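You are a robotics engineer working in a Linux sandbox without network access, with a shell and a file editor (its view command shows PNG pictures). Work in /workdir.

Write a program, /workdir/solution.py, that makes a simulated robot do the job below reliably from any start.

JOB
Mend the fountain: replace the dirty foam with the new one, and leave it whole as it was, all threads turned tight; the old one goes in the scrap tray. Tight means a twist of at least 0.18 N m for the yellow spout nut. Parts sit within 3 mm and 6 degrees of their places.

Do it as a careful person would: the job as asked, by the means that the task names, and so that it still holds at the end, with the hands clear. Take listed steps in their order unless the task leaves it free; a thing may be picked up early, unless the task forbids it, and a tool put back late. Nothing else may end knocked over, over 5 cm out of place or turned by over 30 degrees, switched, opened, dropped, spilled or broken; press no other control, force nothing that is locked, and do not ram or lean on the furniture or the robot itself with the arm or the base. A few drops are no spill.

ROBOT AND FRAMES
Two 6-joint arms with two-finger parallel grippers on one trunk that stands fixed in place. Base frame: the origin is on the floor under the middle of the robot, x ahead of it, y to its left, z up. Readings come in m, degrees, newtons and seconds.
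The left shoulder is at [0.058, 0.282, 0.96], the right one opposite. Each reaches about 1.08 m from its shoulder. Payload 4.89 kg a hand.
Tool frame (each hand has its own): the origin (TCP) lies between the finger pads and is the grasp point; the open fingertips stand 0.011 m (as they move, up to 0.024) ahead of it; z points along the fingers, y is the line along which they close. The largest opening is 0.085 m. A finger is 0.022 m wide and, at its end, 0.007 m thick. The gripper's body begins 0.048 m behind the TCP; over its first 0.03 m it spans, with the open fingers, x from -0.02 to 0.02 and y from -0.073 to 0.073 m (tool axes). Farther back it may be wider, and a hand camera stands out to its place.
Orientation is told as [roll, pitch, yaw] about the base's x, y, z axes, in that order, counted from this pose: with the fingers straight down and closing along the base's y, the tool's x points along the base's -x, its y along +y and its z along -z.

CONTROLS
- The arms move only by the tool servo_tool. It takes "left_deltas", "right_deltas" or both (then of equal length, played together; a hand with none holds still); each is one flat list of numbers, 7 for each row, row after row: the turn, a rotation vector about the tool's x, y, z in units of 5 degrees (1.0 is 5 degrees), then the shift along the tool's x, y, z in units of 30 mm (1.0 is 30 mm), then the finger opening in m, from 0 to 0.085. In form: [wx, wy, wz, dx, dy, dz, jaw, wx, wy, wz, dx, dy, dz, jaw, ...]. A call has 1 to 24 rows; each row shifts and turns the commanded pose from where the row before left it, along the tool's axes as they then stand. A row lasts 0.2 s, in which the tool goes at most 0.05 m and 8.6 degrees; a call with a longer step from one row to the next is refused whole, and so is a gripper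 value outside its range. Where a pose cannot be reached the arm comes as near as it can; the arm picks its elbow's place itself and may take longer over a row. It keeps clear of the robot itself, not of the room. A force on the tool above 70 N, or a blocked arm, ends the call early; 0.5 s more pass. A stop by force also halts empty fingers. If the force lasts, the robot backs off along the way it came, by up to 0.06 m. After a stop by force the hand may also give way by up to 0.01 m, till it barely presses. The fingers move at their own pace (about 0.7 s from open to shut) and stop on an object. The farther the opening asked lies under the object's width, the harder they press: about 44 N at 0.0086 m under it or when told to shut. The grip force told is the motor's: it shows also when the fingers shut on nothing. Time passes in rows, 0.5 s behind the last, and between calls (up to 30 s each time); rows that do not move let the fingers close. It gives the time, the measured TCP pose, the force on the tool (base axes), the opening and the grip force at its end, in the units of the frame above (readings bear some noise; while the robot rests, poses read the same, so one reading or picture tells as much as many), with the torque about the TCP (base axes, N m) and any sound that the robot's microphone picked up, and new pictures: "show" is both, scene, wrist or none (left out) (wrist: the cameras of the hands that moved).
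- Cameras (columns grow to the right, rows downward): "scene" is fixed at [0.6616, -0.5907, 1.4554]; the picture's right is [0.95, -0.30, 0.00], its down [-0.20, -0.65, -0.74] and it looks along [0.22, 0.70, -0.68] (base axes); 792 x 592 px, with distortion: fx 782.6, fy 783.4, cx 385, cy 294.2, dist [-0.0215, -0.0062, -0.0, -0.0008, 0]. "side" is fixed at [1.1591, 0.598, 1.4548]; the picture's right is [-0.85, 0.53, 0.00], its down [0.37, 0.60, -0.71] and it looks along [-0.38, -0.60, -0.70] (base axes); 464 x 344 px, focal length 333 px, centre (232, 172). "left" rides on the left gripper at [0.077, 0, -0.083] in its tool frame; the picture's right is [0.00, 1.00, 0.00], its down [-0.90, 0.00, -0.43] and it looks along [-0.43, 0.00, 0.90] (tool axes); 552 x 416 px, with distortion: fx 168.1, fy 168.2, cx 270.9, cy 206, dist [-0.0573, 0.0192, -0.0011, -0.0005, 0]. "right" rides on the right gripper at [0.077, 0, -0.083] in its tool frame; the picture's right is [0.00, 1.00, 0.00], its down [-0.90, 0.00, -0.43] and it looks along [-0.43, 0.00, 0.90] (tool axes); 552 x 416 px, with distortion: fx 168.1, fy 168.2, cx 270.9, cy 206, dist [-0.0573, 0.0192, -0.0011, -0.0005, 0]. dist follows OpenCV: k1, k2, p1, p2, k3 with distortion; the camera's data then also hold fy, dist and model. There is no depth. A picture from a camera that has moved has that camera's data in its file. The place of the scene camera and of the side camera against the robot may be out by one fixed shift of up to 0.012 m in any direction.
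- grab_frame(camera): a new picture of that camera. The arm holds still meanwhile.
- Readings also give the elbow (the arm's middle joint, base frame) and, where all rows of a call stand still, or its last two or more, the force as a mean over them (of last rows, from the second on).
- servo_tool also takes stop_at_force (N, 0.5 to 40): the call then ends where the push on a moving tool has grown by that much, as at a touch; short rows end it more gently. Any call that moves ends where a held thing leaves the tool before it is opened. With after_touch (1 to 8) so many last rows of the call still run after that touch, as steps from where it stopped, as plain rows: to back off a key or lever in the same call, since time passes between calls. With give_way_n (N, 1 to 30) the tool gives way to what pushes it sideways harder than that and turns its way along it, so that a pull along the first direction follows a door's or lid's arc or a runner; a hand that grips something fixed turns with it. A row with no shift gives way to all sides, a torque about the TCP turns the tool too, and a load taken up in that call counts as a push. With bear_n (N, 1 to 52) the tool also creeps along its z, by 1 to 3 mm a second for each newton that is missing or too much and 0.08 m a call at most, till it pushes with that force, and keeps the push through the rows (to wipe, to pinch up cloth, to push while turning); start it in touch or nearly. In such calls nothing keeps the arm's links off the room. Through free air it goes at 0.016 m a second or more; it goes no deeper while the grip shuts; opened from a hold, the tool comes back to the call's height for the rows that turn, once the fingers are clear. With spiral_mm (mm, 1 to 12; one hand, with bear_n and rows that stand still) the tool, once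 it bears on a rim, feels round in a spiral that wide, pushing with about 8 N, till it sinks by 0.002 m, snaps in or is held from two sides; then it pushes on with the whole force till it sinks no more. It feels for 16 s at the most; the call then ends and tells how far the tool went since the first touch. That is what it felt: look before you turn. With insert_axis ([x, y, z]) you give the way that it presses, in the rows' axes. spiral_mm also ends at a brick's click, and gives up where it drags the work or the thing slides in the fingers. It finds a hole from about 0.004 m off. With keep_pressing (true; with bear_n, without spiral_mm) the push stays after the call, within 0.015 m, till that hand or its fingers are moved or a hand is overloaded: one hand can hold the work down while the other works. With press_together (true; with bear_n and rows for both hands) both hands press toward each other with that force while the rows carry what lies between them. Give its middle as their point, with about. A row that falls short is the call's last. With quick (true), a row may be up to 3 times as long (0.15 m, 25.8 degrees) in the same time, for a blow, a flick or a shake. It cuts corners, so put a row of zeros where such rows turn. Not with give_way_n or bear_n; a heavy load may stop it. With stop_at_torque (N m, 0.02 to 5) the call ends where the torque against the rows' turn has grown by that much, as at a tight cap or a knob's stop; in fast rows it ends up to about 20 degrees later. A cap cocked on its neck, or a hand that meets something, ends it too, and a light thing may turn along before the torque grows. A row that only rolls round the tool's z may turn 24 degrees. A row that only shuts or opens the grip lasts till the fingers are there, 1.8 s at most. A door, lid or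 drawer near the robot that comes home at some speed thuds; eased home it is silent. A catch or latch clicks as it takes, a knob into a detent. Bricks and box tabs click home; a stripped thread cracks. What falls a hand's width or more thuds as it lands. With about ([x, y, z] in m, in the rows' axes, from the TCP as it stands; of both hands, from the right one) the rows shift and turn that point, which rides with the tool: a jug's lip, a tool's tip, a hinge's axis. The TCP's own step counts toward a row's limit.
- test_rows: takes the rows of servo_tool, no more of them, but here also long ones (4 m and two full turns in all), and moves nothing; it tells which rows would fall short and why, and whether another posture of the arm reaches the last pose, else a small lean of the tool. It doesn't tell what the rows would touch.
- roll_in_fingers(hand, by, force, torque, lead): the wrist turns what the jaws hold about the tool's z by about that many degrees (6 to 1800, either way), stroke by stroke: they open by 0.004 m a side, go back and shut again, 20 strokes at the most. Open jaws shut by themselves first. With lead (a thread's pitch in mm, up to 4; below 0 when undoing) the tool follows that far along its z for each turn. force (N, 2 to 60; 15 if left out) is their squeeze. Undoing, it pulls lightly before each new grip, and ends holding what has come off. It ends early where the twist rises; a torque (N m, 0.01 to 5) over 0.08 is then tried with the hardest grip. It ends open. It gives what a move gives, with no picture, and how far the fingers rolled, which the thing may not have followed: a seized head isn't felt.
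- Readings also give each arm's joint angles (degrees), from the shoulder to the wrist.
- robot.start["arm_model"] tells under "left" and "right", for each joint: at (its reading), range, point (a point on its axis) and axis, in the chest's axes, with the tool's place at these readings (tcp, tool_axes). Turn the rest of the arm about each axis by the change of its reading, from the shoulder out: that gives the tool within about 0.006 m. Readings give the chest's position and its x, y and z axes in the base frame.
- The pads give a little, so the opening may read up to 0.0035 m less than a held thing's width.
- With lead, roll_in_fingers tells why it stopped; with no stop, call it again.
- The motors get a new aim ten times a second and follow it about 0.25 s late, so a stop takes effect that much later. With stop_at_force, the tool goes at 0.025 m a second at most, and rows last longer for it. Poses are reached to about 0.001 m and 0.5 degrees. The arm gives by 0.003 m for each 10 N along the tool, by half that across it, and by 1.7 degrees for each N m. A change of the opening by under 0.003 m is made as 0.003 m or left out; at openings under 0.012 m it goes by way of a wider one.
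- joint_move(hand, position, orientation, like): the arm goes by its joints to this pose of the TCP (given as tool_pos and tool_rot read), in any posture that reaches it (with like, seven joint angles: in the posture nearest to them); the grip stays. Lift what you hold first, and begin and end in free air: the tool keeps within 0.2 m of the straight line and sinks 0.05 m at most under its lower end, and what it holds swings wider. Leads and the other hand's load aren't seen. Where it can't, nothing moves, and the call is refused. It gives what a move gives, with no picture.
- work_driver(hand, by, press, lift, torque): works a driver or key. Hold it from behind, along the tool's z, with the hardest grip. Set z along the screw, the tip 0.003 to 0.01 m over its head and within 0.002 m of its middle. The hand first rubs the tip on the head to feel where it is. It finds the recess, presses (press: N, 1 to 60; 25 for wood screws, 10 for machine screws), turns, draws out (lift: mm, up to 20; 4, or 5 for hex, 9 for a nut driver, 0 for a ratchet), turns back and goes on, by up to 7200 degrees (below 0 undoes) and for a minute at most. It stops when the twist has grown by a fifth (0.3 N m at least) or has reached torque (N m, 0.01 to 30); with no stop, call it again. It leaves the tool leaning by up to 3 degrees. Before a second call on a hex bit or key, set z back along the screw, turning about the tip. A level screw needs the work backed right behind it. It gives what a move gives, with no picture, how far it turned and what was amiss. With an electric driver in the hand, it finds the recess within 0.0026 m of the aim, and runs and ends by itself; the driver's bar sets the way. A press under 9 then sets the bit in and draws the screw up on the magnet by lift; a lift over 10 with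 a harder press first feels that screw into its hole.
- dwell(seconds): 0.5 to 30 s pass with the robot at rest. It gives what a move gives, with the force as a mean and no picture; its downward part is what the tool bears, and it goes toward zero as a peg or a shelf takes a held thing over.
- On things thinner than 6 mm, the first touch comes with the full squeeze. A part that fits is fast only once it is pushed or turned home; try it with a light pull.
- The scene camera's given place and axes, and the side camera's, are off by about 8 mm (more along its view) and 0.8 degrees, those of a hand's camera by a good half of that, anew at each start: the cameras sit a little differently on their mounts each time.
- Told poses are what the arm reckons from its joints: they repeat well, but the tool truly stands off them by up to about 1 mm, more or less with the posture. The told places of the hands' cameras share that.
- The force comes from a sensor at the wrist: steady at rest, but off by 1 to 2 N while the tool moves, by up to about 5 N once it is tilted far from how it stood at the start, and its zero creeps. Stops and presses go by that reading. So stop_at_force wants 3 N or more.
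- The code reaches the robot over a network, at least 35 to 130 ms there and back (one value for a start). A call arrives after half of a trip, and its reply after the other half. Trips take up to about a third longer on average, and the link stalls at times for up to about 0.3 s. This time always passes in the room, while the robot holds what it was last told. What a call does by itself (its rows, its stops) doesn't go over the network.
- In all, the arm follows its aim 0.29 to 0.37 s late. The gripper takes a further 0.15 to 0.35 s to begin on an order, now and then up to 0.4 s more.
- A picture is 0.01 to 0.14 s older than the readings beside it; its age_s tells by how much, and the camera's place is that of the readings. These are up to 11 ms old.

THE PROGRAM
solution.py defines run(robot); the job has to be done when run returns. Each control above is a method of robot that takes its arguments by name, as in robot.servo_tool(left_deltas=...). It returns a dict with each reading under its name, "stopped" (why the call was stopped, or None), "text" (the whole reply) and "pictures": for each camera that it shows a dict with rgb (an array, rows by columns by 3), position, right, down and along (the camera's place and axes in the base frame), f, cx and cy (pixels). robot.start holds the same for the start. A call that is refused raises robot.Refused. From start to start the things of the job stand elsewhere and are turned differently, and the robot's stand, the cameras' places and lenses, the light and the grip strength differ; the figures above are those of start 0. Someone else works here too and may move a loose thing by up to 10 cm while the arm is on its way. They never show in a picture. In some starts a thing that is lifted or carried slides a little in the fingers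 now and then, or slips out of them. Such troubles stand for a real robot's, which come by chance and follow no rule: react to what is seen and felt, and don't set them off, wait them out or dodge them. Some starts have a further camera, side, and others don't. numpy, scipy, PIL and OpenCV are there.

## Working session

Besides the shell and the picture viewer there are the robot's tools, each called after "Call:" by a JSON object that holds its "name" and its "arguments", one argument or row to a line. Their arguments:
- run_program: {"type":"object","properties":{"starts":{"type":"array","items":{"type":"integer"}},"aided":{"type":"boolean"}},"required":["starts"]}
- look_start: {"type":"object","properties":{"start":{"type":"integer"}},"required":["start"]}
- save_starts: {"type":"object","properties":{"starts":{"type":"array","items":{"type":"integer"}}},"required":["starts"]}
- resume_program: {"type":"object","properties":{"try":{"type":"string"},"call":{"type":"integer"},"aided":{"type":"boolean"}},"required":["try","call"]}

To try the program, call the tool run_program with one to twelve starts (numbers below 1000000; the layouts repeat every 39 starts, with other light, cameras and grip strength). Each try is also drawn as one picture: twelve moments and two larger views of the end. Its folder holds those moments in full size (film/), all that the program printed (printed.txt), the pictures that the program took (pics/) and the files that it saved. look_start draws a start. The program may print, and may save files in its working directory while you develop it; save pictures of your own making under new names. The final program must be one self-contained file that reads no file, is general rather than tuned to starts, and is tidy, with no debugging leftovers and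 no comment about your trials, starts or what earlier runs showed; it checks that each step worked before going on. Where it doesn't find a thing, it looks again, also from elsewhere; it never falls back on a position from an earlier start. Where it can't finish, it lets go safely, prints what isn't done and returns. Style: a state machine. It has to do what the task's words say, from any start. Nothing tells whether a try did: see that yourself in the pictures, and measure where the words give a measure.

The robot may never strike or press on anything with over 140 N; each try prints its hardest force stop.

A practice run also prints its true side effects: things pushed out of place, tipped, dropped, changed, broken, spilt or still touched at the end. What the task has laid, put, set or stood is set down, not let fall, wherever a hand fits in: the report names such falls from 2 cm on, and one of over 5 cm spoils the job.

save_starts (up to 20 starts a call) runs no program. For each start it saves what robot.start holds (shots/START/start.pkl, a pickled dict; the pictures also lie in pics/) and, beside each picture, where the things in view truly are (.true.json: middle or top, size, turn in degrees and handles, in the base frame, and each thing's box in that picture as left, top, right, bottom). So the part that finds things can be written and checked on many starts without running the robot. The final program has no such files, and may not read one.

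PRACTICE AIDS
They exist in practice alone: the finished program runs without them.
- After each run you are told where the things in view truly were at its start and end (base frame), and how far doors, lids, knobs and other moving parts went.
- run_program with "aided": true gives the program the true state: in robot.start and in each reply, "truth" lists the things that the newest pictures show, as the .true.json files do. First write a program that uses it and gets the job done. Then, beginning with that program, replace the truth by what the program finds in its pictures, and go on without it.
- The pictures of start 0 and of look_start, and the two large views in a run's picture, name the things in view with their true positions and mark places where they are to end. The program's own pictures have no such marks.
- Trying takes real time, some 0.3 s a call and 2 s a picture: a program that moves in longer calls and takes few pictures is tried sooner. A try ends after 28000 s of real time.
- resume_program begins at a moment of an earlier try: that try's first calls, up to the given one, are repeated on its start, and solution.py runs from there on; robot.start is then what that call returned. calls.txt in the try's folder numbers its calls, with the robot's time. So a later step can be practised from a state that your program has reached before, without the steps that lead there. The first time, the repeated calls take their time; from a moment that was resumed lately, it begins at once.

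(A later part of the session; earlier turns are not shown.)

```bash
cd /workdir && cat dev/p/4_job.py
```

```text
# ---------------------------------------------------------------------- the job

SURVEY_POSTS = [(0.78, 0.2, 1.08), (0.72, 0.36, 1.08), (0.70, 0.14, 1.15), (0.84, 0.3, 1.12)]
MIDDLE = np.array([0.85, 0.1, TABLE])
SEARCH_POSTS = [np.array([0.8, y, TABLE]) for y in (0.45, -0.25, 0.1)]
NUDGES = ([0.001 * heading(a) for a in (0, 120, 240, 60, 180, 300)]
          + [0.002 * heading(a) for a in range(20, 1100, 135)] + [np.zeros(3)])
GAP, RESCUE_GAP = 0.022, 0.014      # how much wider than a part the fingers open
MAX_SETBACKS = 30


@dataclass
class Grip:
    """A way to take a stray part."""
    arm: Arm
    yaw: float
    lean: float
    width: float    # of the part between the fingers
    level: float    # the lean at which it is set down
    tilt: float     # of the part then, towards the hand's yaw


class Job:
    """The state machine, and what it knows of the table."""

    def __init__(self, robot):
        self.robot = robot
        self.arms = [Arm(robot, "left"), Arm(robot, "right")]
        self.main = self.arm = self.arms[0]
        self.posts = itertools.cycle(SURVEY_POSTS)
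        self.far_views = {}
        self.map = None
        self.places = {}            # of the bowl, the tray and the parts that are off the pipe
        self.stack = list(WORN)     # the parts on the pipe, from the bottom up
        self.part = None            # the part being worked on
        self.take_anew = False      # whether the part in hand has to be set down and taken again
        self.stray = None           # waist and axis of a part that has to be rescued
        self.tilt = 0.0             # of the part that was last rescued, towards the hand's yaw
        self.tried = []             # the grips that have failed to rescue it
        self.scrapped = False
        self.tight = True

    def run(self):
        state, setbacks = self.survey, 0
        while state:
            try:
                state = state()
            except (Setback, self.robot.Refused) as setback:
                print(f"{state.__name__}: {setback}")
                setbacks += 1
                if state == self.give_up:
                    return
                state = getattr(setback, "then", None) or self.take_stock
                if setbacks >= MAX_SETBACKS:
                    state = self.give_up

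    # States

    def survey(self):
        """Find the fountain, the new foam and the tray, from as many posts as it takes."""
        self.far_views = {arm: [] for arm in self.arms}
        for _ in SURVEY_POSTS:
            x, y, z = next(self.posts)
            for arm in self.arms:
                arm.rise()
                arm.point = np.zeros(3)
                arm.move([x, y * arm.sign, z], 0.0, 0.0)
            for arm in self.arms:
                self.far_views[arm].append(arm.look())
            views = sum(self.far_views.values(), [])
            self.places = {thing: locate(views, thing, MIDDLE, 0.5)
                           for thing in (BOWL, NEW_FOAM, TRAY)}
            missing = [thing.name for thing, place in self.places.items() if place is None]
            if not missing:
                return self.calibrate
        print("Not found:", ", ".join(missing))
        return self.give_up

    def calibrate(self):
        """Look at the fountain from several sides, to learn its axis and the cameras' mounts."""
        top = self.places[BOWL] + 0.18 * UP
        self.main = arm = self.arm = self.nearest_arm(top)
        helper = self.helper
        helper.rest()
        arm.point = grasp_point(NUT)
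        middle = arm.azimuth(top)
        views = []
        for roll, lean in ((155, LEAN), (MAX_ROLL, 0), (0, 0), (-MAX_ROLL, 0)):
            arm.hover(self.places[BOWL] + 0.16 * UP * (lean > 0), middle + roll * arm.sign, lean)
            views.append(arm.look())
            if lean > 0:
                self.notice(views, BOWL, 0.15)
        place, mount, match = fit_fountain(views, self.places[BOWL], arm.mount, (0.01, 0.01, 0.001))
        if match < 0.6:
            raise Setback("the pictures of the fountain do not agree")
        self.places[BOWL], arm.mount = place, mount
        _, mount, match = fit_fountain(self.far_views[helper], place, helper.mount, [1e-4] * 3)
        if match > 0.6:
            helper.mount = mount
        views = ([view.set_mount(arm.mount) for view in views + self.far_views[arm]]
                 + [view.set_mount(helper.mount) for view in self.far_views[helper]])
        for thing in (NEW_FOAM, TRAY):
            self.notice(views[4:], thing, 0.05)
        self.map = TableMap(views, self.places)
        return self.decide

    def decide(self):
        """Choose the next part: strip down to the dirty foam, scrap it, build up again."""
        if self.stack != MENDED[:len(self.stack)]:
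            self.part = self.stack[-1]
            return self.unscrew if self.part is NUT else self.pick
        if not self.scrapped:
            self.part = OLD_FOAM
            return self.pick
        if self.stack != MENDED:
            self.part = MENDED[len(self.stack)]
            return self.pick
        self.part = NUT
        return self.finish if self.tight else self.screw

    def unscrew(self):
        """Turn the nut, stroke by stroke, until it lifts off."""
        arm = self.use(self.main)
        middle = arm.azimuth(self.places[BOWL])
        self.approach(middle - MAX_ROLL)
        self.tight = False
        for _ in range(16):
            self.close_fingers()
            turned = arm.goal + UP * PITCH * MAX_ROLL / 180
            arm.move(turned, middle + MAX_ROLL, turn=22)
            before = arm.force[2]
            if arm.feel(turned[2] + 0.004, gently=True) and before - arm.force[2] < 2.5:
                return self.lift
            arm.move(turned)
            self.roll_back(middle - MAX_ROLL)
        raise Setback("the nut does not come off")

    def pick(self):
        """Take the part with the arm that suits it."""
        part = self.part
        able = [self.main] if part in self.stack else self.able_arms(self.places[part])
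        if not able:
            raise Setback(f"the {part.name} stands out of the way", then=self.search)
        if part is OLD_FOAM:
            able.sort(key=lambda arm: arm not in self.able_arms(self.places[TRAY]))
        self.use(able[0])
        self.approach()
        self.close_fingers()
        return self.lift

    def lift(self):
        """Lift the gripped part clear and see how it sits in the fingers."""
        arm, part = self.arm, self.part
        arm.load, arm.level, self.tilt = part, part.lean, 0.0
        if part in self.stack:
            self.stack.remove(part)
            self.draw_out(CARRY)
        arm.rise()
        self.check_hold(arm.look())
        return self.deliver

    def deliver(self):
        """Choose where the part in hand goes."""
        if self.part is OLD_FOAM:
            able = self.able_arms(self.places[TRAY])
            if not able:
                raise Setback("no hand can get at the tray", then=self.give_up)
            return self.scrap if self.arm in able and not self.take_anew else self.park
        due = self.scrapped and self.stack + [self.part] == MENDED[:len(self.stack) + 1]
        return self.mount if due and self.arm is self.main and not self.take_anew else self.park

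    def park(self):
        """Stand the part on a free spot where the arm that needs it next can take it."""
        part = self.part
        if part is OLD_FOAM:
            taker = self.nearest_arm(self.places[TRAY])
            side = math.copysign(0.2, self.places[TRAY][1] - self.places[BOWL][1])
        else:
            taker, side = self.main, 0.2 * self.main.sign
        self.set_down(self.free_spot([0.78, self.places[BOWL][1] + side], taker))
        if self.take_anew:
            raise Setback(f"the {part.name} has to be taken anew", then=self.search)
        self.find_again(self.arm.look(), part)
        return self.decide

    def scrap(self):
        """Stand the dirty foam in the middle of the tray."""
        arm = self.arm
        yaw = self.best_yaw(arm, self.places[TRAY])
        self.watch(TRAY, yaw, aside=0.11)
        if self.take_anew or arm not in self.able_arms(self.places[TRAY]):
            return self.deliver
        self.set_down(self.places[TRAY] + 0.004 * UP)
        self.check_scrapped(arm.look())
        return self.decide

    def mount(self):
        """Thread the part onto the pipe and lower it to its seat."""
        arm, part = self.arm, self.part
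        if part is NUT:
            yaw = arm.azimuth(self.places[BOWL]) + MAX_ROLL
        else:
            yaw = self.fountain_yaw()
        self.watch(BOWL, yaw, aside=0.12 if part is DISH else 0.0)
        if self.take_anew:
            return self.deliver
        seat = self.seat(part) + UP * (THREAD if part is NUT else 0.0)
        arm.hover(seat)
        if not self.thread_on(seat):
            self.take_anew = True
            raise Setback(f"the {part.name} does not go down the pipe")
        self.stack.append(part)
        self.places.pop(part, None)
        if part is NUT:
            return self.screw
        self.let_go()
        self.check_seated(arm.look(), 0.003)
        arm.rise()
        return self.decide

    def screw(self):
        """Run the nut down its thread, then turn it slowly until it is tight."""
        arm = self.use(self.main)
        middle = arm.azimuth(self.places[BOWL])
        if not arm.load:
            self.approach(middle + MAX_ROLL)
            self.close_fingers()
        arm.load = None
        floor = self.seat(NUT)[2]
        slack = twist = peak = tightened = 0.0
        seated = False
        arm.move([*arm.goal[:2], max(arm.goal[2] - 0.001, floor)])
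        for _ in range(90):
            yaw, left = arm.yaw, arm.yaw - (middle - MAX_ROLL)
            if left < 2:
                self.roll_back(middle + MAX_ROLL)
                slack = arm.twist
                self.close_fingers()
            elif seated:
                arm.move(yaw=yaw - min(left, 24), turn=1.5, stop_at_torque=max(TIGHT - twist, 0.12))
            else:
                by = min(left, MAX_ROLL)
                lower = [*arm.goal[:2], max(arm.goal[2] - PITCH * by / 360, floor)]
                arm.move(lower, yaw - by, turn=9, stop_at_torque=0.13)
            twist = slack - arm.twist
            if twist > 0.15 and seated:
                tightened += yaw - arm.yaw
            seated = abs(twist) > 0.08 or (seated and left < 2)
            peak = max(peak, twist)
            if peak > TIGHT or tightened > 50:
                break
        self.let_go()
        place, match = measure(arm.look(), NUT, self.seat(NUT), (1e-4, 1e-4, 0.01))
        arm.rise()
        if peak < 0.8 * TIGHT or match < 0.5 or place[2] > floor + 0.002:
            raise Setback("the nut has not run home", then=self.unscrew)
        self.tight = True
        return self.decide

    def finish(self):
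        self.arm.rest()
        print("The fountain is whole and tight, and the dirty foam is in the tray.")

    def take_stock(self):
        """After a setback: get the hand clear, and find out where the part is."""
        arm = self.arm
        if self.map is None:
            return self.survey
        if arm.load:
            arm.rise()
            try:
                self.check_hold(arm.look())
                return self.deliver
            except Setback:
                self.take_anew = True
            if arm.holds(arm.load):
                return self.deliver
        self.let_go()
        arm.rise()
        return self.search

    def search(self):
        """Look for the part on the pipe and on the table, from one post after another."""
        part = self.part
        if part in self.stack:
            self.stack.remove(part)
        self.places.pop(part, None)
        top = -tool_axes(self.arm.yaw, self.tilt)[:, 2]
        posts = [self.arm.place, self.places[BOWL]] + SEARCH_POSTS
        for _ in range(8):
            post = posts.pop(0)
            posts.append(post)
            views = self.look_round(post)
            if locate(views[:1], part, self.seat(part), 0.005) is not None:
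                self.stack.append(part)
                return self.decide
            self.stray = find_stray(self.without_lookalikes(views), part, self.map.room > 0, top)
            if self.stray and gap(self.stray[0], post) < 0.07:
                return self.judge
            if self.stray:
                posts.insert(0, self.stray[0])
        print(f"search: the {part.name} is nowhere to be seen")
        return self.give_up

    def judge(self):
        """Go on with the part that was found, if it stands where a hand can take it as usual."""
        part = self.part
        waist, axis = self.stray
        place = np.array([*waist[:2], self.places[BOWL][2]])
        upright = axis[2] > (0.85 if part is NUT else 0.65)     # the others are raised by any tilt
        if part is OLD_FOAM and gap(place, self.places[TRAY]) < 0.035:
            self.scrapped = True
        elif not upright or waist[2] - part.waist > place[2] + 0.007:
            raise Setback(f"the {part.name} does not stand on the table", then=self.rescue)
        elif not self.able_arms(place):
            raise Setback(f"the usual grip cannot get at the {part.name}", then=self.rescue)
        self.places[part] = place
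        return self.decide

    def rescue(self):
        """Take a stray part by its waist, to be set down upright or, failing that, on its side."""
        part = self.part
        waist, axis = self.stray
        grip = self.rescue_grip(waist, axis)
        self.tried.append(grip)
        arm = self.use(grip.arm)
        high = np.array([*waist[:2], CARRY + part.radius + 0.02])
        arm.rise()
        arm.point, arm.jaw = WAIST, part.width + RESCUE_GAP
        arm.hover(high, grip.yaw, grip.lean)
        if not arm.feel(waist[2]):
            if arm.place[2] > waist[2] + 0.012:
                raise Setback(f"something is in the way to the {part.name}")
            arm.move(arm.goal + 0.002 * UP)
        arm.grip(grip.width - 0.009)
        if not arm.holds(part):
            raise Setback(f"the fingers have missed the {part.name}")
        arm.load, arm.level, self.tilt, self.take_anew = part, grip.level, grip.tilt, True
        self.draw_out(high[2])
        self.tried.clear()
        under = part.waist if grip.tilt == 0 else part.radius
        arm.point = WAIST - tool_axes(0, arm.level).T @ UP * under
        return self.park

    def give_up(self):
        """Say what is left undone, put down what is held and draw back."""
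        undone = [f"the {part.name} is not in place" for part in MENDED if part not in self.stack]
        undone += ["the dirty foam is not in the tray"] * (not self.scrapped)
        undone += ["the spout nut is not tight"] * (not self.tight)
        print("Not done:", "; ".join(undone))
        if self.arm.holds(self.arm.load):
            self.take_anew = True
< truncated lines 353-364 >
...f.arms, key=lambda arm: arm.posture(place, FINGERS_DOWN)[0])

    def use(self, arm):
        if arm is not self.arm:
            self.arm.rest()
            self.arm = arm
        return arm

    def seat(self, part):
        return self.places[BOWL] + UP * part.seat

    def notice(self, views, thing, span, beyond=0.0):
        """Update a thing's place if the pictures happen to show it elsewhere within a span."""
        place = locate(views, thing, self.places[thing], span)
        if place is not None and gap(place, self.places[thing]) > beyond:
            self.places[thing] = place

    def find_again(self, view, thing):
        """Update a thing's place from a picture; returns how far that has changed."""
        before = self.places[thing]
        place = locate([view], thing, before, 0.13)
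        if place is None:
            raise Setback(f"the {thing.name} is not where it was")
        self.places[thing] = place
        return gap(place, before)

    def watch(self, thing, yaw, aside=0.0):
        """Hover at a thing, `aside` short of it, until a picture shows it where it is thought."""
        arm = self.arm
        for _ in range(4):
            arm.hover(self.places[thing] + aside * heading(yaw), yaw, self.part.lean)
            view = arm.look()
            if arm.load:
                view = view.without(self.check_hold(view))
            if self.find_again(view, thing) < 0.012:
                return view
        raise Setback(f"the {thing.name} does not stay in place")

    def look_round(self, place):
        """Views of a place from above and from two sides; they also check the bowl and the tray."""
        near_main = self.main.posture(place, FINGERS_DOWN)[0] < MAX_STRETCH + 0.1
        arm = self.use(self.main if near_main else self.nearest_arm(place))
        height = CARRY + self.part.radius
        if arm.goal[2] < height:
            arm.move([*arm.goal[:2], height])
        arm.point, arm.jaw = grasp_point(CAGE), 0.085
        ahead = arm.azimuth(place)
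        out = arm.posture(place, tool_axes(ahead + 180, LEAN))[0]
        place = np.array([*place[:2], height]) - heading(ahead) * max(out - MAX_STRETCH + 0.04, 0)
        views = []
        for shift in (0, 0.14 * heading(ahead + 120), 0.14 * heading(ahead - 120)):
            arm.hover(place + shift, ahead + 155 * arm.sign, LEAN)
            views.append(arm.look())
        for thing in (BOWL, TRAY):
            self.notice(views[:1], thing, 0.15, beyond=0.01)
        return views

    def without_lookalikes(self, views):
        """The views with the known things that have the part's colour masked out."""
        known = {**self.places, **{thing: self.seat(thing) for thing in (PUMP, PIPE, *self.stack)}}
        for thing, place in known.items():
            if thing.colour == self.part.colour:
                points = place + outline(thing) * [thing.corners, thing.corners, 1.0]
                views = [view.without(points) for view in views]
        return views

    def approach(self, yaw=None):
        """Bring the open fingers round the part."""
        arm, part = self.arm, self.part
        arm.rise()
        arm.point = grasp_point(part)
        arm.jaw = part.width + GAP
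        self.take_anew = False
        if part in self.stack:
            view = self.watch(BOWL, self.fountain_yaw() if yaw is None else yaw)
            place = self.seat(part)
            seen = locate([view], part, place, 0.005)
            if seen is None:
                raise Setback(f"the {part.name} is not on the pipe")
            if part is NUT and not self.tight:
                place = measure(view, NUT, place, (1e-4, 1e-4, 0.01))[0]
            arm.hover(place)
        else:
            before = self.places[part]
            self.watch(part, self.best_yaw(arm, before))
            if gap(before, self.places[part]) > 0.02:
                raise Setback(f"the {part.name} has been moved", then=self.decide)
            arm.move(self.places[part] + 0.045 * UP)
            if self.find_again(arm.look(), part) > 0.008:
                raise Setback(f"the {part.name} has been moved", then=self.decide)
            place = self.places[part]
            arm.go(place + 0.04 * UP)
        if not arm.feel(place[2]):
            raise Setback(f"something is in the way to the {part.name}")

    def close_fingers(self):
        arm, part = self.arm, self.part
        if part.soft:
            free_force = arm.force
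            # Squeezed any narrower, the foam's bore would clamp the pipe.
            for opening in (0.0375, 0.0385, 0.0395):
                arm.grip(part.width + 0.002)
                arm.grip(opening)
                if arm.width > 0.0365:
                    break
            arm.ease(free_force)
        else:
            arm.grip(part.width - 0.009)
        if not arm.holds(part) or arm.width > part.width + 0.004:
            raise Setback(f"the fingers have missed the {part.name}")

    def draw_out(self, height):
        """Lift the part in hand slowly, and not against any force."""
        if not self.arm.move([*self.arm.goal[:2], height], step=0.005, stop_at_force=12):
            raise Setback(f"the {self.part.name} does not come up freely")

    def let_go(self):
        arm = self.arm
        arm.load = None
        if self.part:
            arm.grip(max(arm.jaw, self.part.width + (0.012 if self.part.soft else 0.016)))

    def roll_back(self, yaw):
        """Let go of the nut and roll the open hand round its axis for the next stroke."""
        arm = self.arm
        axis = arm.goal
        self.let_go()
        arm.point = np.array([0.0, 0.0, arm.point[2]])
        if gap(arm.goal, axis) > 1e-6:
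            arm.move(axis)
        arm.move(yaw=yaw, turn=23)

    def check_hold(self, view):
        """Measure where the part sits in the fingers; returns points that cover it."""
        arm, part = self.arm, self.part
        points = outline(part)
        if part.soft:
            across = arm.rot[:, 1]
            points -= np.outer(points @ across, across) * (1 - arm.width / part.width)
        place, match = measure(view, part, arm.place, (0.01, 0.01, 0.01), points)
        if match < 0.5:
            raise Setback(f"the {part.name} is not in the fingers as it was")
        if abs(place[2] - arm.place[2]) < 0.0035:
            place, _ = measure(view, part, [*place[:2], arm.place[2]], points=points)
        arm.point = arm.rot.T @ (place - arm.pos)
        self.take_anew |= np.linalg.norm(arm.point - grasp_point(part)) > 0.005
        return place + points

    def set_down(self, spot):
        """Lower the part until it stands on the spot, let go and rise."""
        arm, part = self.arm, self.part
        arm.hover(spot, self.best_yaw(arm, spot, held=True), arm.level)
        if not self.take_anew:
            self.check_hold(arm.look())
        arm.move(spot + UP * (0.07 if self.take_anew else 0.04))
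        arm.feel(spot[2] + 0.006)
        arm.feel(spot[2] - (0.001 if part.soft else 0.004), gently=True)
        self.let_go()
        self.places[part] = np.array([*spot[:2], self.places[BOWL][2]])
        arm.rise()

    def thread_on(self, seat):
        """Lower the part along the pipe, feeling round where it catches; True once it is down."""
        arm, part = self.arm, self.part
        table = self.places[BOWL][2]
        bore = part.height - 0.003 if part is CAGE else 0.0
        shoulder = table + SHOULDER - 0.005 - bore
        end = seat[2] - (0.001 if part.soft else 0.003)
        stages = [(table + PIPE_TOP + 0.004 - bore, False), (shoulder, True),
                  (seat[2] + 0.006, False), (end, True)]
        free_force = arm.force
        for nudge in NUDGES:
            for height, gently in stages:
                height = max(height, end)
                if height < arm.goal[2] - 1e-4 and not arm.feel(height, gently):
                    break
                if height == shoulder:
                    arm.ease(free_force)
            if arm.place[2] < seat[2] + 0.004:
                return True
            if arm.place[2] < shoulder + 0.001:
                arm.ease(free_force)
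            else:
                arm.move(arm.goal + 0.0025 * UP)
                arm.move([*(seat + nudge)[:2], arm.goal[2]])
        return False

    def check_seated(self, view, tolerance):
        seat = self.seat(self.part)
        place, match = measure(view, self.part, seat, (0.01, 0.01, 0.01))
        if match < 0.35 or np.linalg.norm(place - seat) > tolerance + 0.002:
            raise Setback(f"the {self.part.name} is not on its seat")

    def check_scrapped(self, view):
        self.scrapped = locate([view], OLD_FOAM, self.places[TRAY] + 0.004 * UP, 0.035) is not None
        if not self.scrapped:
            raise Setback("the dirty foam is not in the tray")

    # Planning

    def fountain_yaw(self):
        return self.main.azimuth(self.places[BOWL]) + 155 * self.main.sign

    def obstacles(self, place):
        """Upright tubes (x, y, inner radius, outer radius, top) for the hand to keep off."""
        axis = self.places[BOWL][:2]
        tubes = [(*axis, 0.072, BOWL.radius, 0.025), (*axis, 0.082, BOWL.radius, BOWL.height)]
        for thing in (PUMP, PIPE, *self.stack):
            radius, rim = max(thing.rims)
            tubes += [(*axis, -1, radius, thing.seat + rim),
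                      (*axis, -1, thing.width / 2, thing.seat + thing.height)]
        for thing, at in self.places.items():
            if thing not in (BOWL, self.part) and not (thing is TRAY and gap(at, place) < 0.04):
                tubes.append((*at[:2], -1, thing.radius * thing.corners, thing.height))
        return np.array(tubes) + [0, 0, 0, 0, TABLE]

    def room(self, arm, pos, yaw, lean, tubes, spare, reserve=0.0):
        """Room of the open hand at a pose, to the things and to the leaflet; -1 if out of reach."""
        axes = tool_axes(yaw, lean)
        stretch, azimuth, _ = max((arm.posture(p, axes) for p in (pos, pos + UP * (CARRY - TABLE))),
                                  key=lambda posture: posture[0])
        if stretch > MAX_STRETCH - reserve or abs(yaw - azimuth) > MAX_ROLL + 5:
            return -1.0, -1.0
        x, y, z, radius = arm.body(pos, axes, self.part.width + spare).T[:, :, None]
        out = np.hypot(x - tubes[:, 0], y - tubes[:, 1])
        beside = np.maximum(np.maximum(out - tubes[:, 3], tubes[:, 2] - out), 0)
        walls = self.map.walls
        return ((np.hypot(beside, np.maximum(z - tubes[:, 4], 0)) - radius).min(),
                (np.hypot(x - walls[:, 0], y - walls[:, 1]) - radius).min(initial=1.0))

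    def best_yaw(self, arm, place, margin=0.0, held=False):
        """The best yaw at a place for the usual grip, or for the present one; or None."""
        lean, point = (arm.level, arm.point) if held else (self.part.lean, grasp_point(self.part))
        tubes = self.obstacles(place)
        best, best_room = None, -1.0
        for roll in (155, 140, 125, 110, 95, 80, -155, -140, -125, -110, -95, -80):
            yaw = arm.azimuth(place) + roll * arm.sign
            pos = place - tool_axes(yaw, lean) @ point
            room = self.room(arm, pos, yaw, lean, tubes, GAP, margin)
            if room[0] >= margin and min(*room, 0.012) > best_room + 0.002:
                best, best_room = yaw, min(*room, 0.012)
        return best

    def able_arms(self, place):
        """The arms that can bring the usual grip to a place, the main one first."""
        return [arm for arm in (self.main, self.helper) if self.best_yaw(arm, place) is not None]

    def rescue_grips(self, arm, waist, axis):
        """The ways in which an arm may take a stray part, each with how awkward it is."""
        part, middle = self.part, arm.azimuth(waist)
        along = math.degrees(math.atan2(axis[1], axis[0]))
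        levels = (-LEAN, LEAN) if part is DISH else LEANS
        for off, lean in itertools.product(range(0, 360, 15), range(LEANS[0], LEANS[1] + 1, 5)):
            yaw = middle + (along + off - middle + 180) % 360 - 180
            tilt = math.degrees(math.atan2(axis @ heading(yaw), axis[2]))
            askew = abs(axis @ heading(yaw + 90))
            if askew < 0.3:
                for end in (0.0, math.copysign(90, tilt)):
                    level = float(np.clip(lean - tilt + end, *levels))
                    left = abs(tilt - end - lean + level)   # it settles by so much when let go
                    if left < 35 and not (part is DISH and end):
                        yield (Grip(arm, yaw, lean, part.width, level, end),
                               askew + left / 100 + abs(end) / 200)
            elif part is not DISH:      # the fingers can only move it
                width = part.width * math.sqrt(1 - askew ** 2) + part.height * askew
                yield Grip(arm, yaw, lean, min(width, part.width), lean, tilt), 1.2 - 0.2 * askew

    def rescue_grip(self, waist, axis):
        """The best way to take a stray part, shunning those that have failed."""
        tubes = self.obstacles(waist)
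        best, best_merit = None, -math.inf
        for arm in self.arms:
            for grip, awkward in self.rescue_grips(arm, waist, axis):
                pos = waist - tool_axes(grip.yaw, grip.lean) @ WAIST
                room, wall = self.room(arm, pos, grip.yaw, grip.lean, tubes, RESCUE_GAP)
                room = min(room, wall + 0.015, 0.006)
                failed = sum(abs(grip.yaw - old.yaw) + abs(grip.lean - old.lean) < 30
                             for old in self.tried)
                merit = (room / 0.006 - awkward - failed + 0.15 * (arm is self.main)
                         - (abs(grip.lean - 10) + abs(grip.level - 10)) / 400)
                if room > -0.012 and failed < 2 and merit > best_merit:
                    best, best_merit = grip, merit
        if best is None:
            raise Setback(f"no hand can get at the {self.part.name}", then=self.give_up)
        return best

    def free_spot(self, near, taker=None):
        """The bare spot nearest to `near` at which the part can be set down and taken again."""
        for elbow_room in (0.04, 0.02, 0.005):
            own = max(self.part.radius, 0.045) + elbow_room
            spots = self.map.spots(own)
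            if self.tilt:   # the hand may have to come at a lying part from beyond it
                spots = spots[spots[:, 0] < 0.8]
            for x, y, _, radius, _ in self.obstacles(np.zeros(3)):
                spots = spots[np.hypot(spots[:, 0] - x, spots[:, 1] - y) > radius + own]
            for spot in sorted(spots, key=lambda spot: gap(spot, near))[:600]:
                if (self.best_yaw(self.arm, spot, elbow_room / 4, held=True) is not None
                        and (not taker or self.best_yaw(taker, spot, elbow_room / 4) is not None)):
                    return np.array([*spot[:2], self.places[BOWL][2]])
        raise Setback(f"there is no room for the {self.part.name}")


def run(robot):
    Job(robot).run()
```

```bash
cd /workdir && cat dev/debug.py; echo ------; cat dev/exp4.py; echo ------; cat dev/exp5.py; ls runs | tail -5; ls runs/* | tail -30
```

```text
# ---- DEBUG
import pickle, traceback
LOG = []
MAX_SETBACKS = 10
TLIMIT = 1300
DBG = dict(t=0.0, state='', job=None, truth=None, err=[])
NAMES = {'new': NEW_FOAM, 'dirty': OLD_FOAM, 'cage': CAGE, 'cartridge': CARTRIDGE, 'dish': DISH, 'nut': NUT, 'bowl': BOWL, 'tray': TRAY}
TRACE = []
def note(*a): TRACE.append('%6.1f #%d ' % (DBG['t'], DBG.get('n', 0)) + ' '.join(str(x) for x in a))
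_print = print
def print(*a): note('PRINT', *a); QUIET or _print('%.0f' % DBG['t'], *a)
QUIET = False
def mm(v): return (np.array(v) * 1000).round(1).tolist()
def true_of(thing):
    for t in DBG['truth'] or []:
        if any(k in t['name'] and th is thing for k, th in NAMES.items()):
            c = t.get('centre', t.get('top')); return np.array([c[0], c[1], t['foot_top_z'][0] if 'foot_top_z' in t else .74]), t.get('tilt')
    return None, None
_read = Arm.read
def read(self, reply):
    _read(self, reply); DBG['t'] = reply['time_s']; DBG['n'] = DBG.get('n', -2) + 1
    snd = [l for l in reply['text'].splitlines() if 'sound' in l.lower() or 'heard' in l.lower()]
    if hasattr(self, 'aim'): note('  .', self.side[0], 'at', mm(self.place), 'yaw %.1f' % self.angles[2], 'F', reply[self.side + '_wrist_force'], 'Tz', self.twist, 'w', self.width, self.squeeze, (self.stopped or '')[:60], *snd)
Arm.read = read
def look(self):
    r = self.robot.grab_frame(camera=self.side); DBG['truth'] = r.get('truth'); job = DBG['job']; DBG['n'] += 1
    pic = dict(r['pictures'][self.side]); rgb = pic.pop('rgb'); pic['png'] = cv2.imencode('.png', rgb)[1]
    LOG.append(dict(tag='%d %s %s' % (len(LOG), DBG['state'], job.part.name.split()[0] if job.part else ''), cam=self.side, pic=pic, p=self.pos, R=self.rot, width=self.width, truth=DBG['truth'], mount=self.mount,
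                    load=self.load and self.load.name, place=self.place, t=DBG['t'], places={k.name: v for k, v in job.places.items()}))
    note('  look', len(LOG) - 1)
    return View(r['pictures'][self.side], self.pos, self.rot, self.width, self.mount)
Arm.look = look
_locate = locate
def locate(views, thing, around, span):
    q = _locate(views, thing, around, span); t, tilt = true_of(thing)
    note('  locate', thing.name, None if q is None else mm(q), '' if q is None or t is None else 'err %s tilt %s' % (mm(q - t), tilt)); return q
_hold = Job.check_hold
def check_hold(self, view):
    t, tilt = true_of(self.part)
    try: return _hold(self, view)
    finally: note('  hold', self.part.name, 'slide', mm(self.arm.point - grasp_point(self.part)), '' if t is None else 'err %s tilt %s' % (mm(self.arm.place - t), tilt))
Job.check_hold = check_hold
_measure = measure
def measure(view, thing, place, spread=(0.01, 0.01, 1e-5), points=None):
    r = _measure(view, thing, place, spread, points)
    if spread[2] == 0.01: note('  measure', thing.name, 'moved', mm(r[0] - place), 'match %.2f' % r[1])
    return r
_ff = fit_fountain
def fit_fountain(*a):
    r = _ff(*a); note('  fountain', mm(r[0]), mm(r[1]), round(r[2], 2)); return r
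_fs = find_stray
def find_stray(views, part, table, top):
    r = _fs(views, part, table, top); c = [t for e in LOG[-3:] for t in e['truth'] or [] if any(k in t['name'] and th is part for k, th in NAMES.items())]
    LOG[-1]['stray'] = dict(part=part.name, top=top, result=r, truth=c[0] if c else None, table=table, stack=[t.name for t in DBG['job'].stack])
    mid = None if r is None else r[0] + r[1] * (part.height / 2 - part.waist)
    note('  STRAY', part.name, None if r is None else (mm(mid), 'tilt %.0f' % np.degrees(np.arccos(r[1][2])), 'az %.0f' % np.degrees(np.arctan2(r[1][1], r[1][0]))), 'TRUE', c and (mm(c[0]['centre']), c[0].get('tilt'))); return r
_rg = Job.rescue_grip
def rescue_grip(self, waist, axis):
    r = _rg(self, waist, axis); note('  GRIP', r.arm.side, np.round([r.yaw, r.lean, r.width * 1000, r.level, r.tilt])); return r
Job.rescue_grip = rescue_grip
def wrap(name):
    f = getattr(Job, name)
    def g(self):
        DBG['state'] = name; note('STATE', name, self.part.name if self.part else '', self.arm.side)
        if DBG['t'] > TLIMIT and name != 'give_up': return self.give_up
        return f(self)
    g.__name__ = name; setattr(Job, name, g)
for _n in 'survey calibrate unscrew pick lift park scrap mount screw finish take_stock search give_up judge rescue'.split():
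    if hasattr(Job, _n): wrap(_n)
def run(robot):
    try:
        DBG['job'] = job = Job(robot); job.run()
    except Exception:
        _print(traceback.format_exc()[-900:])
    open('trace.txt', 'w').write('\n'.join(TRACE)); pickle.dump(LOG, open('log.pkl', 'wb'))
------

_finish = Job.finish
def finish(self):
    arm = self.use(self.main); middle = arm.azimuth(self.places[BOWL])
    self.approach(middle - 20); slack = arm.twist; self.close_fingers(); T = []
    for k in range(26):
        arm.move(yaw=arm.yaw + 2); T.append(round(arm.twist - slack, 2))
    print('BREAKAWAY', T); self.let_go()
    return _finish(self)
Job.finish = finish
------

def unscrew(self):
    arm = self.use(self.main); middle = arm.azimuth(self.places[BOWL])
    self.approach(middle - 20); slack = arm.twist; self.close_fingers()
    def sweep(name, n, by):
        T = []
        for k in range(n):
            arm.move(yaw=arm.yaw + by); a = arm.twist - slack
            T.append(round(a, 2))
        arm.read(self.robot.dwell(seconds=2.0))
        print(name, 'yaw %.0f' % arm.yaw, T, 'rest %.2f' % (arm.twist - slack))
    sweep('closed', 2, 0); sweep('LOOSEN', 18, 2); sweep('TIGHTEN', 20, -2)
    self.let_go(); sweep('open', 2, 0); self.close_fingers(); sweep('closed', 2, 0); sweep('LOOSEN', 18, 2); self.let_go()
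Job.unscrew = unscrew
027_start4070
028_start3116
028_start4014
029_start3116
029_start4014

runs/028_start4014:
calls.txt
film
film.png
log.pkl
pics
printed.txt
solution.py
trace.txt

runs/029_start3116:
calls.txt
film
film.png
log.pkl
pics
printed.txt
solution.py
trace.txt

runs/029_start4014:
calls.txt
film
film.png
log.pkl
pics
printed.txt
solution.py
trace.txt
```

```bash
cd /workdir && cat runs/029_start3116/printed.txt; cat runs/029_start4014/printed.txt; cat runs/028_start*/printed.txt; sed -n '/STATE screw/,/STATE finish/p' runs/028_start4014/trace.txt | cut -c1-190
```

```text
48 closed yaw -26 [-0.05, -0.03] rest -0.02
71 LOOSEN yaw 10 [-0.13, -0.13, -0.12, -0.09, -0.09, -0.09, -0.07, -0.06, -0.07, -0.07, -0.02, -0.03, -0.03, -0.03, -0.05, -0.06, -0.02, -0.02] rest -0.02
96 TIGHTEN yaw -30 [0.0, 0.03, 0.02, 0.02, 0.02, 0.0, 0.01, 0.01, 0.03, 0.05, 0.04, 0.05, 0.06, 0.09, 0.11, 0.11, 0.04, 0.0, -0.06, 0.07] rest -0.03
104 open yaw -30 [0.0, 0.01] rest 0.00
110 closed yaw -30 [-0.01, -0.01] rest -0.01
132 LOOSEN yaw 6 [-0.14, -0.15, -0.13, -0.12, -0.1, -0.08, -0.1, -0.06, -0.06, -0.07, -0.05, -0.04, -0.06, -0.04, -0.03, -0.03, -0.04, -0.05] rest -0.05
49 closed yaw -39 [0.01, 0.01] rest -0.02
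71 LOOSEN yaw -3 [-0.09, -0.11, -0.11, -0.1, -0.07, -0.06, -0.05, -0.05, -0.04, -0.05, -0.04, -0.05, -0.02, -0.03, -0.05, -0.02, -0.03, -0.05] rest -0.03
96 TIGHTEN yaw -43 [0.02, 0.01, 0.02, 0.02, 0.05, 0.03, 0.01, 0.04, 0.05, 0.05, 0.07, 0.07, 0.08, 0.11, 0.08, 0.13, 0.15, 0.17, 0.15, 0.21] rest 0.09
102 open yaw -43 [-0.02, -0.02] rest -0.02
109 closed yaw -43 [0.03, -0.02] rest -0.03
132 LOOSEN yaw -7 [-0.22, -0.19, -0.16, -0.13, -0.1, -0.1, -0.08, -0.05, -0.05, -0.04, -0.04, -0.04, -0.03, -0.02, -0.01, -0.01, -0.04, -0.05] rest -0.04
649 BREAKAWAY [-0.16, -0.17, -0.18, -0.22, -0.19, -0.15, -0.16, -0.12, -0.1, -0.09, -0.09, -0.06, -0.08, -0.08, -0.07, -0.06, -0.05, -0.06, -0.02, -0.07, -0.04, -0.03, -0.04, -0.05, -0.05, -0.06]
656 The fountain is whole and tight, and the dirty foam is in the tray.
406 lift: the left arm stopped: stopped in row 5 (left hand): the held thing left the tool; the commanded pose is now the measured one
458 pick: the dish has been moved
688 BREAKAWAY [-0.18, -0.29, -0.25, -0.17, -0.17, -0.12, -0.19, -0.03, -0.1, -0.1, -0.07, -0.08, -0.07, -0.09, -0.06, -0.05, -0.03, -0.04, -0.04, -0.05, -0.06, -0.03, -0.05, -0.03, -0.04, -0.04]
696 The fountain is whole and tight, and the dirty foam is in the tray.
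 518.3 #311 STATE screw spout nut left
 519.4 #312   . l at [835.1, 7.3, 864.1] yaw 142.6 F [1.4, 1.9, 2.4] Tz 0.02 w 0.0297 24.6 
 524.3 #313   . l at [836.4, 5.6, 863.3] yaw -18.9 F [3.5, -1.9, 1.8] Tz 0.04 w 0.0297 24.3 
 529.2 #314   . l at [834.5, 7.0, 862.9] yaw 179.0 F [-4.0, 3.0, 4.0] Tz 0.05 w 0.0297 24.6 
 530.9 #315   . l at [834.5, 7.1, 862.9] yaw 178.9 F [0.4, 0.0, 0.5] Tz 0.02 w 0.0456 0.0 
 532.0 #316   . l at [834.8, 6.7, 861.7] yaw 178.9 F [-0.1, 0.0, 0.2] Tz 0.03 w 0.0456 0.0 
 535.9 #317   . l at [834.9, 6.8, 861.7] yaw 143.2 F [0.1, -0.4, -0.4] Tz -0.01 w 0.0456 0.1 
 537.8 #318   . l at [835.0, 6.9, 861.8] yaw 143.1 F [-0.3, -0.4, -0.3] Tz 0.0 w 0.0297 24.5 
 542.5 #319   . l at [836.0, 6.2, 861.2] yaw -19.2 F [3.7, -2.2, 0.5] Tz 0.04 w 0.0297 25.1 
 546.8 #320   . l at [834.8, 6.6, 860.6] yaw 178.9 F [-0.7, -0.3, 0.2] Tz 0.03 w 0.0297 25.3 
 548.1 #321   . l at [834.8, 6.7, 860.6] yaw 178.9 F [-0.1, 0.3, 0.6] Tz 0.0 w 0.0456 0.0 
 552.0 #322   . l at [835.0, 7.0, 861.1] yaw 143.0 F [0.0, -0.4, -0.3] Tz 0.01 w 0.0456 0.1 
 553.9 #323   . l at [835.0, 6.8, 861.0] yaw 142.9 F [-0.2, -0.5, -0.3] Tz 0.0 w 0.0297 24.6 
 558.6 #324   . l at [835.6, 6.5, 860.6] yaw -19.0 F [3.3, -2.3, 0.4] Tz 0.05 w 0.0297 24.8 
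 562.9 #325   . l at [835.1, 6.5, 860.0] yaw 179.0 F [0.0, 0.3, 0.5] Tz 0.04 w 0.0297 24.4 
 564.2 #326   . l at [835.1, 6.5, 860.0] yaw 179.1 F [0.2, 0.3, 0.3] Tz 0.02 w 0.0456 0.1 
 568.1 #327   . l at [835.2, 6.7, 859.8] yaw 142.9 F [-0.6, 0.2, 0.0] Tz 0.02 w 0.0456 0.1 
 570.0 #328   . l at [835.2, 6.7, 859.9] yaw 142.9 F [-0.6, 0.3, 0.1] Tz 0.03 w 0.0297 24.6 
 574.3 #329   . l at [835.3, 6.6, 859.1] yaw -18.8 F [-0.4, -0.2, 0.1] Tz 0.02 w 0.0297 24.9 
 578.6 #330   . l at [835.1, 6.5, 858.5] yaw 179.2 F [-0.6, 0.2, 0.5] Tz 0.03 w 0.0297 24.2 
 580.1 #331   . l at [835.1, 6.5, 858.5] yaw 179.2 F [-0.4, -0.2, 0.5] Tz 0.01 w 0.0456 0.0 
 584.0 #332   . l at [835.1, 6.7, 858.7] yaw 143.0 F [-0.3, 0.5, 0.2] Tz 0.01 w 0.0456 0.1 
 585.9 #333   . l at [835.1, 6.7, 858.8] yaw 143.0 F [-0.2, 0.4, 0.2] Tz 0.03 w 0.0297 24.8 
 590.3 #334   . l at [835.5, 6.5, 858.2] yaw -18.9 F [-0.5, 0.2, 0.0] Tz 0.05 w 0.0297 24.4 
 594.6 #335   . l at [835.0, 6.7, 857.4] yaw 179.0 F [-0.5, 0.6, 0.4] Tz -0.01 w 0.0297 24.9 
 595.9 #336   . l at [835.0, 6.7, 857.4] yaw 179.0 F [-0.5, 0.3, 0.5] Tz 0.0 w 0.0456 0.1 
 599.8 #337   . l at [835.2, 6.9, 857.1] yaw 143.2 F [-0.2, 0.2, -0.1] Tz 0.02 w 0.0456 0.1 
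 601.3 #338   . l at [835.0, 6.7, 857.2] yaw 143.2 F [0.2, 0.1, -0.2] Tz 0.01 w 0.0297 25.2 
 605.6 #339   . l at [835.4, 6.6, 856.6] yaw -18.8 F [-0.6, -0.2, 0.1] Tz 0.02 w 0.0297 24.9 
 609.9 #340   . l at [835.1, 6.6, 855.8] yaw 178.9 F [-0.4, 0.2, 0.7] Tz 0.05 w 0.0297 24.7 
 611.2 #341   . l at [835.1, 6.6, 855.8] yaw 178.9 F [-0.5, 0.0, 0.6] Tz 0.03 w 0.0456 0.1 
 615.1 #342   . l at [834.9, 6.6, 856.2] yaw 143.2 F [0.2, 0.1, -0.1] Tz -0.01 w 0.0456 0.0 
 616.6 #343   . l at [834.9, 6.6, 856.3] yaw 143.1 F [-0.1, 0.2, 0.0] Tz 0.0 w 0.0297 24.2 
 620.9 #344   . l at [835.3, 6.6, 855.6] yaw -19.1 F [-0.2, -0.8, 0.0] Tz 0.02 w 0.0297 24.3 
 623.1 #345   . l at [835.2, 6.4, 855.4] yaw -72.9 F [-1.7, -0.7, 0.0] Tz -0.1 w 0.0297 24.8 stopped in row 8 (left hand): the torque grew by the amount 
 626.4 #346   . l at [835.2, 6.4, 855.4] yaw -82.1 F [0.9, 0.5, 0.3] Tz -0.2 w 0.0297 24.3 stopped in row 8 (left hand): the torque grew by the amount 
 627.4 #347   . l at [835.2, 6.4, 855.4] yaw -82.1 F [-0.7, 0.4, 0.6] Tz -0.19 w 0.0297 24.4 stopped in row 3 (left hand): the torque grew by the amount 
 628.4 #348   . l at [835.1, 6.4, 855.4] yaw -82.6 F [1.6, 0.8, 0.5] Tz -0.22 w 0.0297 24.1 stopped in row 3 (left hand): the torque grew by the amount 
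 629.5 #349   . l at [835.2, 6.4, 855.4] yaw -83.1 F [0.8, 0.2, 0.4] Tz -0.17 w 0.0297 24.2 stopped in row 3 (left hand): the torque grew by the amount 
 630.5 #350   . l at [835.2, 6.4, 855.4] yaw -83.5 F [-1.2, -0.2, 0.8] Tz -0.15 w 0.0297 24.9 stopped in row 3 (left hand): the torque grew by the amount 
 631.5 #351   . l at [835.2, 6.4, 855.4] yaw -84.0 F [0.3, 0.5, 0.6] Tz -0.16 w 0.0297 24.7 stopped in row 3 (left hand): the torque grew by the amount 
 632.6 #352   . l at [835.2, 6.4, 855.4] yaw -84.5 F [0.2, 1.2, 0.7] Tz -0.16 w 0.0297 25.0 stopped in row 3 (left hand): the torque grew by the amount 
 633.6 #353   . l at [835.2, 6.4, 855.4] yaw -84.9 F [-0.3, -1.0, 0.5] Tz -0.23 w 0.0297 24.3 stopped in row 3 (left hand): the torque grew by the amount 
 634.6 #354   . l at [835.2, 6.4, 855.4] yaw -85.2 F [-0.4, -0.3, 0.4] Tz -0.25 w 0.0297 24.3 stopped in row 3 (left hand): the torque grew by the amount 
 635.6 #355   . l at [835.2, 6.4, 855.4] yaw -85.6 F [0.6, 1.5, 0.3] Tz -0.22 w 0.0297 24.6 stopped in row 3 (left hand): the torque grew by the amount 
 636.7 #356   . l at [835.2, 6.4, 855.4] yaw -86.1 F [0.9, 1.0, 0.3] Tz -0.2 w 0.0297 24.6 stopped in row 3 (left hand): the torque grew by the amount 
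 637.7 #357   . l at [835.2, 6.4, 855.4] yaw -86.6 F [0.6, 1.3, 0.2] Tz -0.17 w 0.0297 24.8 stopped in row 3 (left hand): the torque grew by the amount 
 638.7 #358   . l at [835.2, 6.4, 855.4] yaw -87.1 F [-1.8, -0.2, 1.2] Tz -0.24 w 0.0297 24.8 stopped in row 3 (left hand): the torque grew by the amount 
 639.7 #359   . l at [835.2, 6.4, 855.4] yaw -87.6 F [0.3, 0.1, 0.2] Tz -0.24 w 0.0297 24.2 stopped in row 3 (left hand): the torque grew by the amount 
 640.7 #360   . l at [835.1, 6.4, 855.4] yaw -88.0 F [-0.2, -0.2, 0.5] Tz -0.28 w 0.0297 25.0 stopped in row 3 (left hand): the torque grew by the amount 
 641.7 #361   . l at [835.2, 6.4, 855.4] yaw -88.4 F [-1.0, 0.2, 1.2] Tz -0.28 w 0.0297 24.6 stopped in row 3 (left hand): the torque grew by the amount 
 642.8 #362   . l at [835.2, 6.4, 855.4] yaw -89.0 F [-0.2, 1.3, 0.4] Tz -0.26 w 0.0297 24.5 stopped in row 3 (left hand): the torque grew by the amount 
 643.8 #363   . l at [835.2, 6.4, 855.4] yaw -89.3 F [-1.4, -0.1, 0.5] Tz -0.31 w 0.0297 24.6 stopped in row 3 (left hand): the torque grew by the amount 
 644.9 #364   . l at [835.2, 6.4, 855.4] yaw -90.0 F [-1.2, 0.9, 0.3] Tz -0.25 w 0.0297 24.5 stopped in row 3 (left hand): the torque grew by the amount 
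 645.9 #365   . l at [835.2, 6.4, 855.4] yaw -90.5 F [0.3, 1.0, 0.0] Tz -0.24 w 0.0297 24.5 stopped in row 3 (left hand): the torque grew by the amount 
 646.9 #366   . l at [835.2, 6.4, 855.4] yaw -90.9 F [0.3, 0.8, 0.3] Tz -0.34 w 0.0297 24.8 stopped in row 3 (left hand): the torque grew by the amount 
 648.2 #367   . l at [835.2, 6.4, 855.4] yaw -90.3 F [-0.2, -0.1, -0.1] Tz 0.01 w 0.0456 0.0 
 648.2 #368   look 65
 648.2 #368   measure spout nut moved [-0.1, -0.1, 0.5] match 0.84
 649.7 #369   . l at [835.3, 6.4, 894.0] yaw -90.3 F [-0.4, 0.2, -0.3] Tz 0.0 w 0.0456 0.0 
 652.0 #370   . l at [835.4, 6.3, 894.0] yaw -38.7 F [-0.1, -0.1, -0.6] Tz 0.01 w 0.0516 0.0 
 653.3 #371   . l at [835.4, 6.3, 894.0] yaw -39.3 F [-0.2, 0.1, -0.2] Tz 0.01 w 0.0516 0.1 
 653.3 #372   look 66
 653.3 #372   locate bowl [835.4, 7.1, 739.2] err [0.4, 1.1, -0.8] tilt 0
 653.3 #372   locate spout nut [835.3, 7.0, 856.2] err [0.3, 1.0, -0.8] tilt 0
 654.6 #373   . l at [834.9, 7.7, 894.1] yaw -39.3 F [-0.7, 0.4, 0.0] Tz 0.0 w 0.0516 0.0 
 655.9 #374   . l at [835.5, 6.1, 894.3] yaw -39.3 F [-0.3, 0.6, -0.1] Tz 0.0 w 0.0516 0.1 
 658.2 #375   . l at [835.5, 6.5, 856.0] yaw -39.3 F [-0.1, -0.2, 0.5] Tz 0.03 w 0.0516 0.1 
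 659.5 #376   . l at [835.3, 6.6, 855.9] yaw -39.3 F [0.6, 0.5, 0.8] Tz 0.03 w 0.0308 25.5 
 660.6 #377   . l at [835.3, 6.6, 855.9] yaw -37.7 F [-0.2, -0.6, 0.1] Tz -0.15 w 0.0308 25.4 
 661.7 #378   . l at [835.3, 6.6, 855.8] yaw -35.7 F [0.0, 1.5, 0.7] Tz -0.26 w 0.0308 25.1 
 662.8 #379   . l at [835.3, 6.6, 855.8] yaw -33.6 F [-0.2, 0.8, 0.5] Tz -0.22 w 0.0308 25.0 
 663.9 #380   . l at [835.4, 6.6, 855.8] yaw -31.6 F [-0.6, -0.3, 0.5] Tz -0.14 w 0.0308 25.8 
 665.0 #381   . l at [835.4, 6.7, 855.8] yaw -29.6 F [0.3, 1.4, 0.8] Tz -0.14 w 0.0308 25.1 
 666.1 #382   . l at [835.4, 6.6, 855.8] yaw -27.6 F [-0.3, 1.5, 1.1] Tz -0.09 w 0.0308 25.4 
 667.2 #383   . l at [835.4, 6.6, 855.8] yaw -25.5 F [-0.4, 0.3, 0.0] Tz -0.16 w 0.0308 25.5 
 668.3 #384   . l at [835.4, 6.6, 855.8] yaw -23.6 F [0.2, -0.5, 0.3] Tz 0.0 w 0.0308 25.5 
 669.4 #385   . l at [835.4, 6.6, 855.8] yaw -21.4 F [-0.4, 1.4, 0.2] Tz -0.07 w 0.0308 25.7 
 670.5 #386   . l at [835.5, 6.6, 855.8] yaw -19.4 F [-0.3, 0.3, 0.2] Tz -0.07 w 0.0308 25.7 
 671.6 #387   . l at [835.5, 6.6, 855.8] yaw -17.5 F [-0.2, 0.1, 0.8] Tz -0.04 w 0.0308 25.3 
 672.7 #388   . l at [835.5, 6.6, 855.8] yaw -15.5 F [0.1, -0.3, 0.4] Tz -0.05 w 0.0308 25.4 
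 673.8 #389   . l at [835.5, 6.6, 855.8] yaw -13.5 F [-0.1, 0.0, 0.5] Tz -0.04 w 0.0308 25.7 
 674.9 #390   . l at [835.5, 6.6, 855.8] yaw -11.5 F [-0.2, 0.5, -0.3] Tz -0.06 w 0.0308 25.4 
 676.0 #391   . l at [835.5, 6.7, 855.8] yaw -9.5 F [0.0, 0.0, -0.1] Tz -0.03 w 0.0308 25.4 
 677.1 #392   . l at [835.4, 6.6, 855.8] yaw -7.5 F [-0.6, 0.1, 0.0] Tz -0.02 w 0.0308 25.1 
 678.2 #393   . l at [835.4, 6.6, 855.8] yaw -5.5 F [-0.6, 0.4, -0.1] Tz 0.0 w 0.0308 25.5 
 679.3 #394   . l at [835.4, 6.6, 855.8] yaw -3.5 F [-0.2, -0.2, 0.0] Tz -0.01 w 0.0308 25.4 
 680.4 #395   . l at [835.4, 6.7, 855.8] yaw -1.5 F [-0.6, 0.2, 0.0] Tz -0.01 w 0.0308 25.7 
 681.5 #396   . l at [835.4, 6.7, 855.9] yaw 0.5 F [-0.2, 0.7, 0.0] Tz -0.02 w 0.0308 25.6 
 682.6 #397   . l at [835.4, 6.7, 855.9] yaw 2.6 F [-0.1, 0.3, 0.3] Tz -0.03 w 0.0308 25.5 
 683.7 #398   . l at [835.4, 6.7, 855.9] yaw 4.6 F [-0.1, -0.1, 0.5] Tz 0.0 w 0.0308 25.8 
 684.8 #399   . l at [835.4, 6.7, 855.9] yaw 6.5 F [0.0, 0.1, 0.0] Tz -0.02 w 0.0308 25.7 
 685.9 #400   . l at [835.4, 6.7, 855.9] yaw 8.5 F [-0.3, 0.1, 0.3] Tz 0.0 w 0.0308 25.4 
 687.0 #401   . l at [835.4, 6.7, 855.9] yaw 10.5 F [-0.4, -0.1, 0.2] Tz -0.01 w 0.0308 25.7 
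 688.1 #402   . l at [835.4, 6.7, 855.9] yaw 12.7 F [-0.2, 0.4, 0.3] Tz -0.01 w 0.0308 25.7 
 688.1 #402 PRINT BREAKAWAY [-0.18, -0.29, -0.25, -0.17, -0.17, -0.12, -0.19, -0.03, -0.1, -0.1, -0.07, -0.08, -0.07, -0.09, -0.06, -0.05, -0.03, -0.04, -0.04, -0.05, -0.06, -0.03, -0.05, -0
 689.6 #403   . l at [835.4, 6.7, 855.9] yaw 12.7 F [-0.2, 0.5, 0.3] Tz 0.02 w 0.0459 0.1 
 689.6 #403 STATE finish spout nut left
```

```bash
cd /workdir && sed -n 345,368p dev/p/4_job.py; cat tmp/ed.py; tail -30 runs/028_start4014/calls.txt | cut -c1-200
```

```text
    def give_up(self):
        """Say what is left undone, put down what is held and draw back."""
        undone = [f"the {part.name} is not in place" for part in MENDED if part not in self.stack]
        undone += ["the dirty foam is not in the tray"] * (not self.scrapped)
        undone += ["the spout nut is not tight"] * (not self.tight)
        print("Not done:", "; ".join(undone))
        if self.arm.holds(self.arm.load):
            self.take_anew = True
            self.set_down(self.free_spot(self.arm.place))
        self.let_go()
        self.arm.rest()

    # Steps that the states share

    @property
    def helper(self):
        return self.arms[self.arms[0] is self.main]

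    def nearest_arm(self, place):
        return min(self.arms, key=lambda arm: arm.posture(place, FINGERS_DOWN)[0])

    def use(self, arm):
        if arm is not self.arm:
            self.arm.rest()
def sub(p, a, b):
    s=open(p).read(); assert s.count(a)==1, (p, a, s.count(a)); open(p,'w').write(s.replace(a,b))
def between(p, a, b, new):
    s=open(p).read(); assert s.count(a)==1, (p,a,s.count(a)); i=s.index(a); j=s.index(b,i); open(p,'w').write(s[:i]+new+s[j:])
A='/workdir/dev/p/3_arm.py'; J='/workdir/dev/p/4_job.py'; H='/workdir/dev/p/1_head.py'; V='/workdir/dev/p/2_vision.py'; D='/workdir/dev/debug.py'
376 659.5 s servo_tool
377 660.6 s servo_tool
378 661.7 s servo_tool
379 662.8 s servo_tool
380 663.9 s servo_tool
381 665.0 s servo_tool
382 666.1 s servo_tool
383 667.2 s servo_tool
384 668.3 s servo_tool
385 669.4 s servo_tool
386 670.5 s servo_tool
387 671.6 s servo_tool
388 672.7 s servo_tool
389 673.8 s servo_tool
390 674.9 s servo_tool
391 676.0 s servo_tool
392 677.1 s servo_tool
393 678.2 s servo_tool
394 679.3 s servo_tool
395 680.4 s servo_tool
396 681.5 s servo_tool
397 682.6 s servo_tool
398 683.7 s servo_tool
399 684.8 s servo_tool
400 685.9 s servo_tool
401 687.0 s servo_tool
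402 688.1 s servo_tool
403 689.6 s servo_tool
404 690.9 s servo_tool
405 695.6 s servo_tool
```

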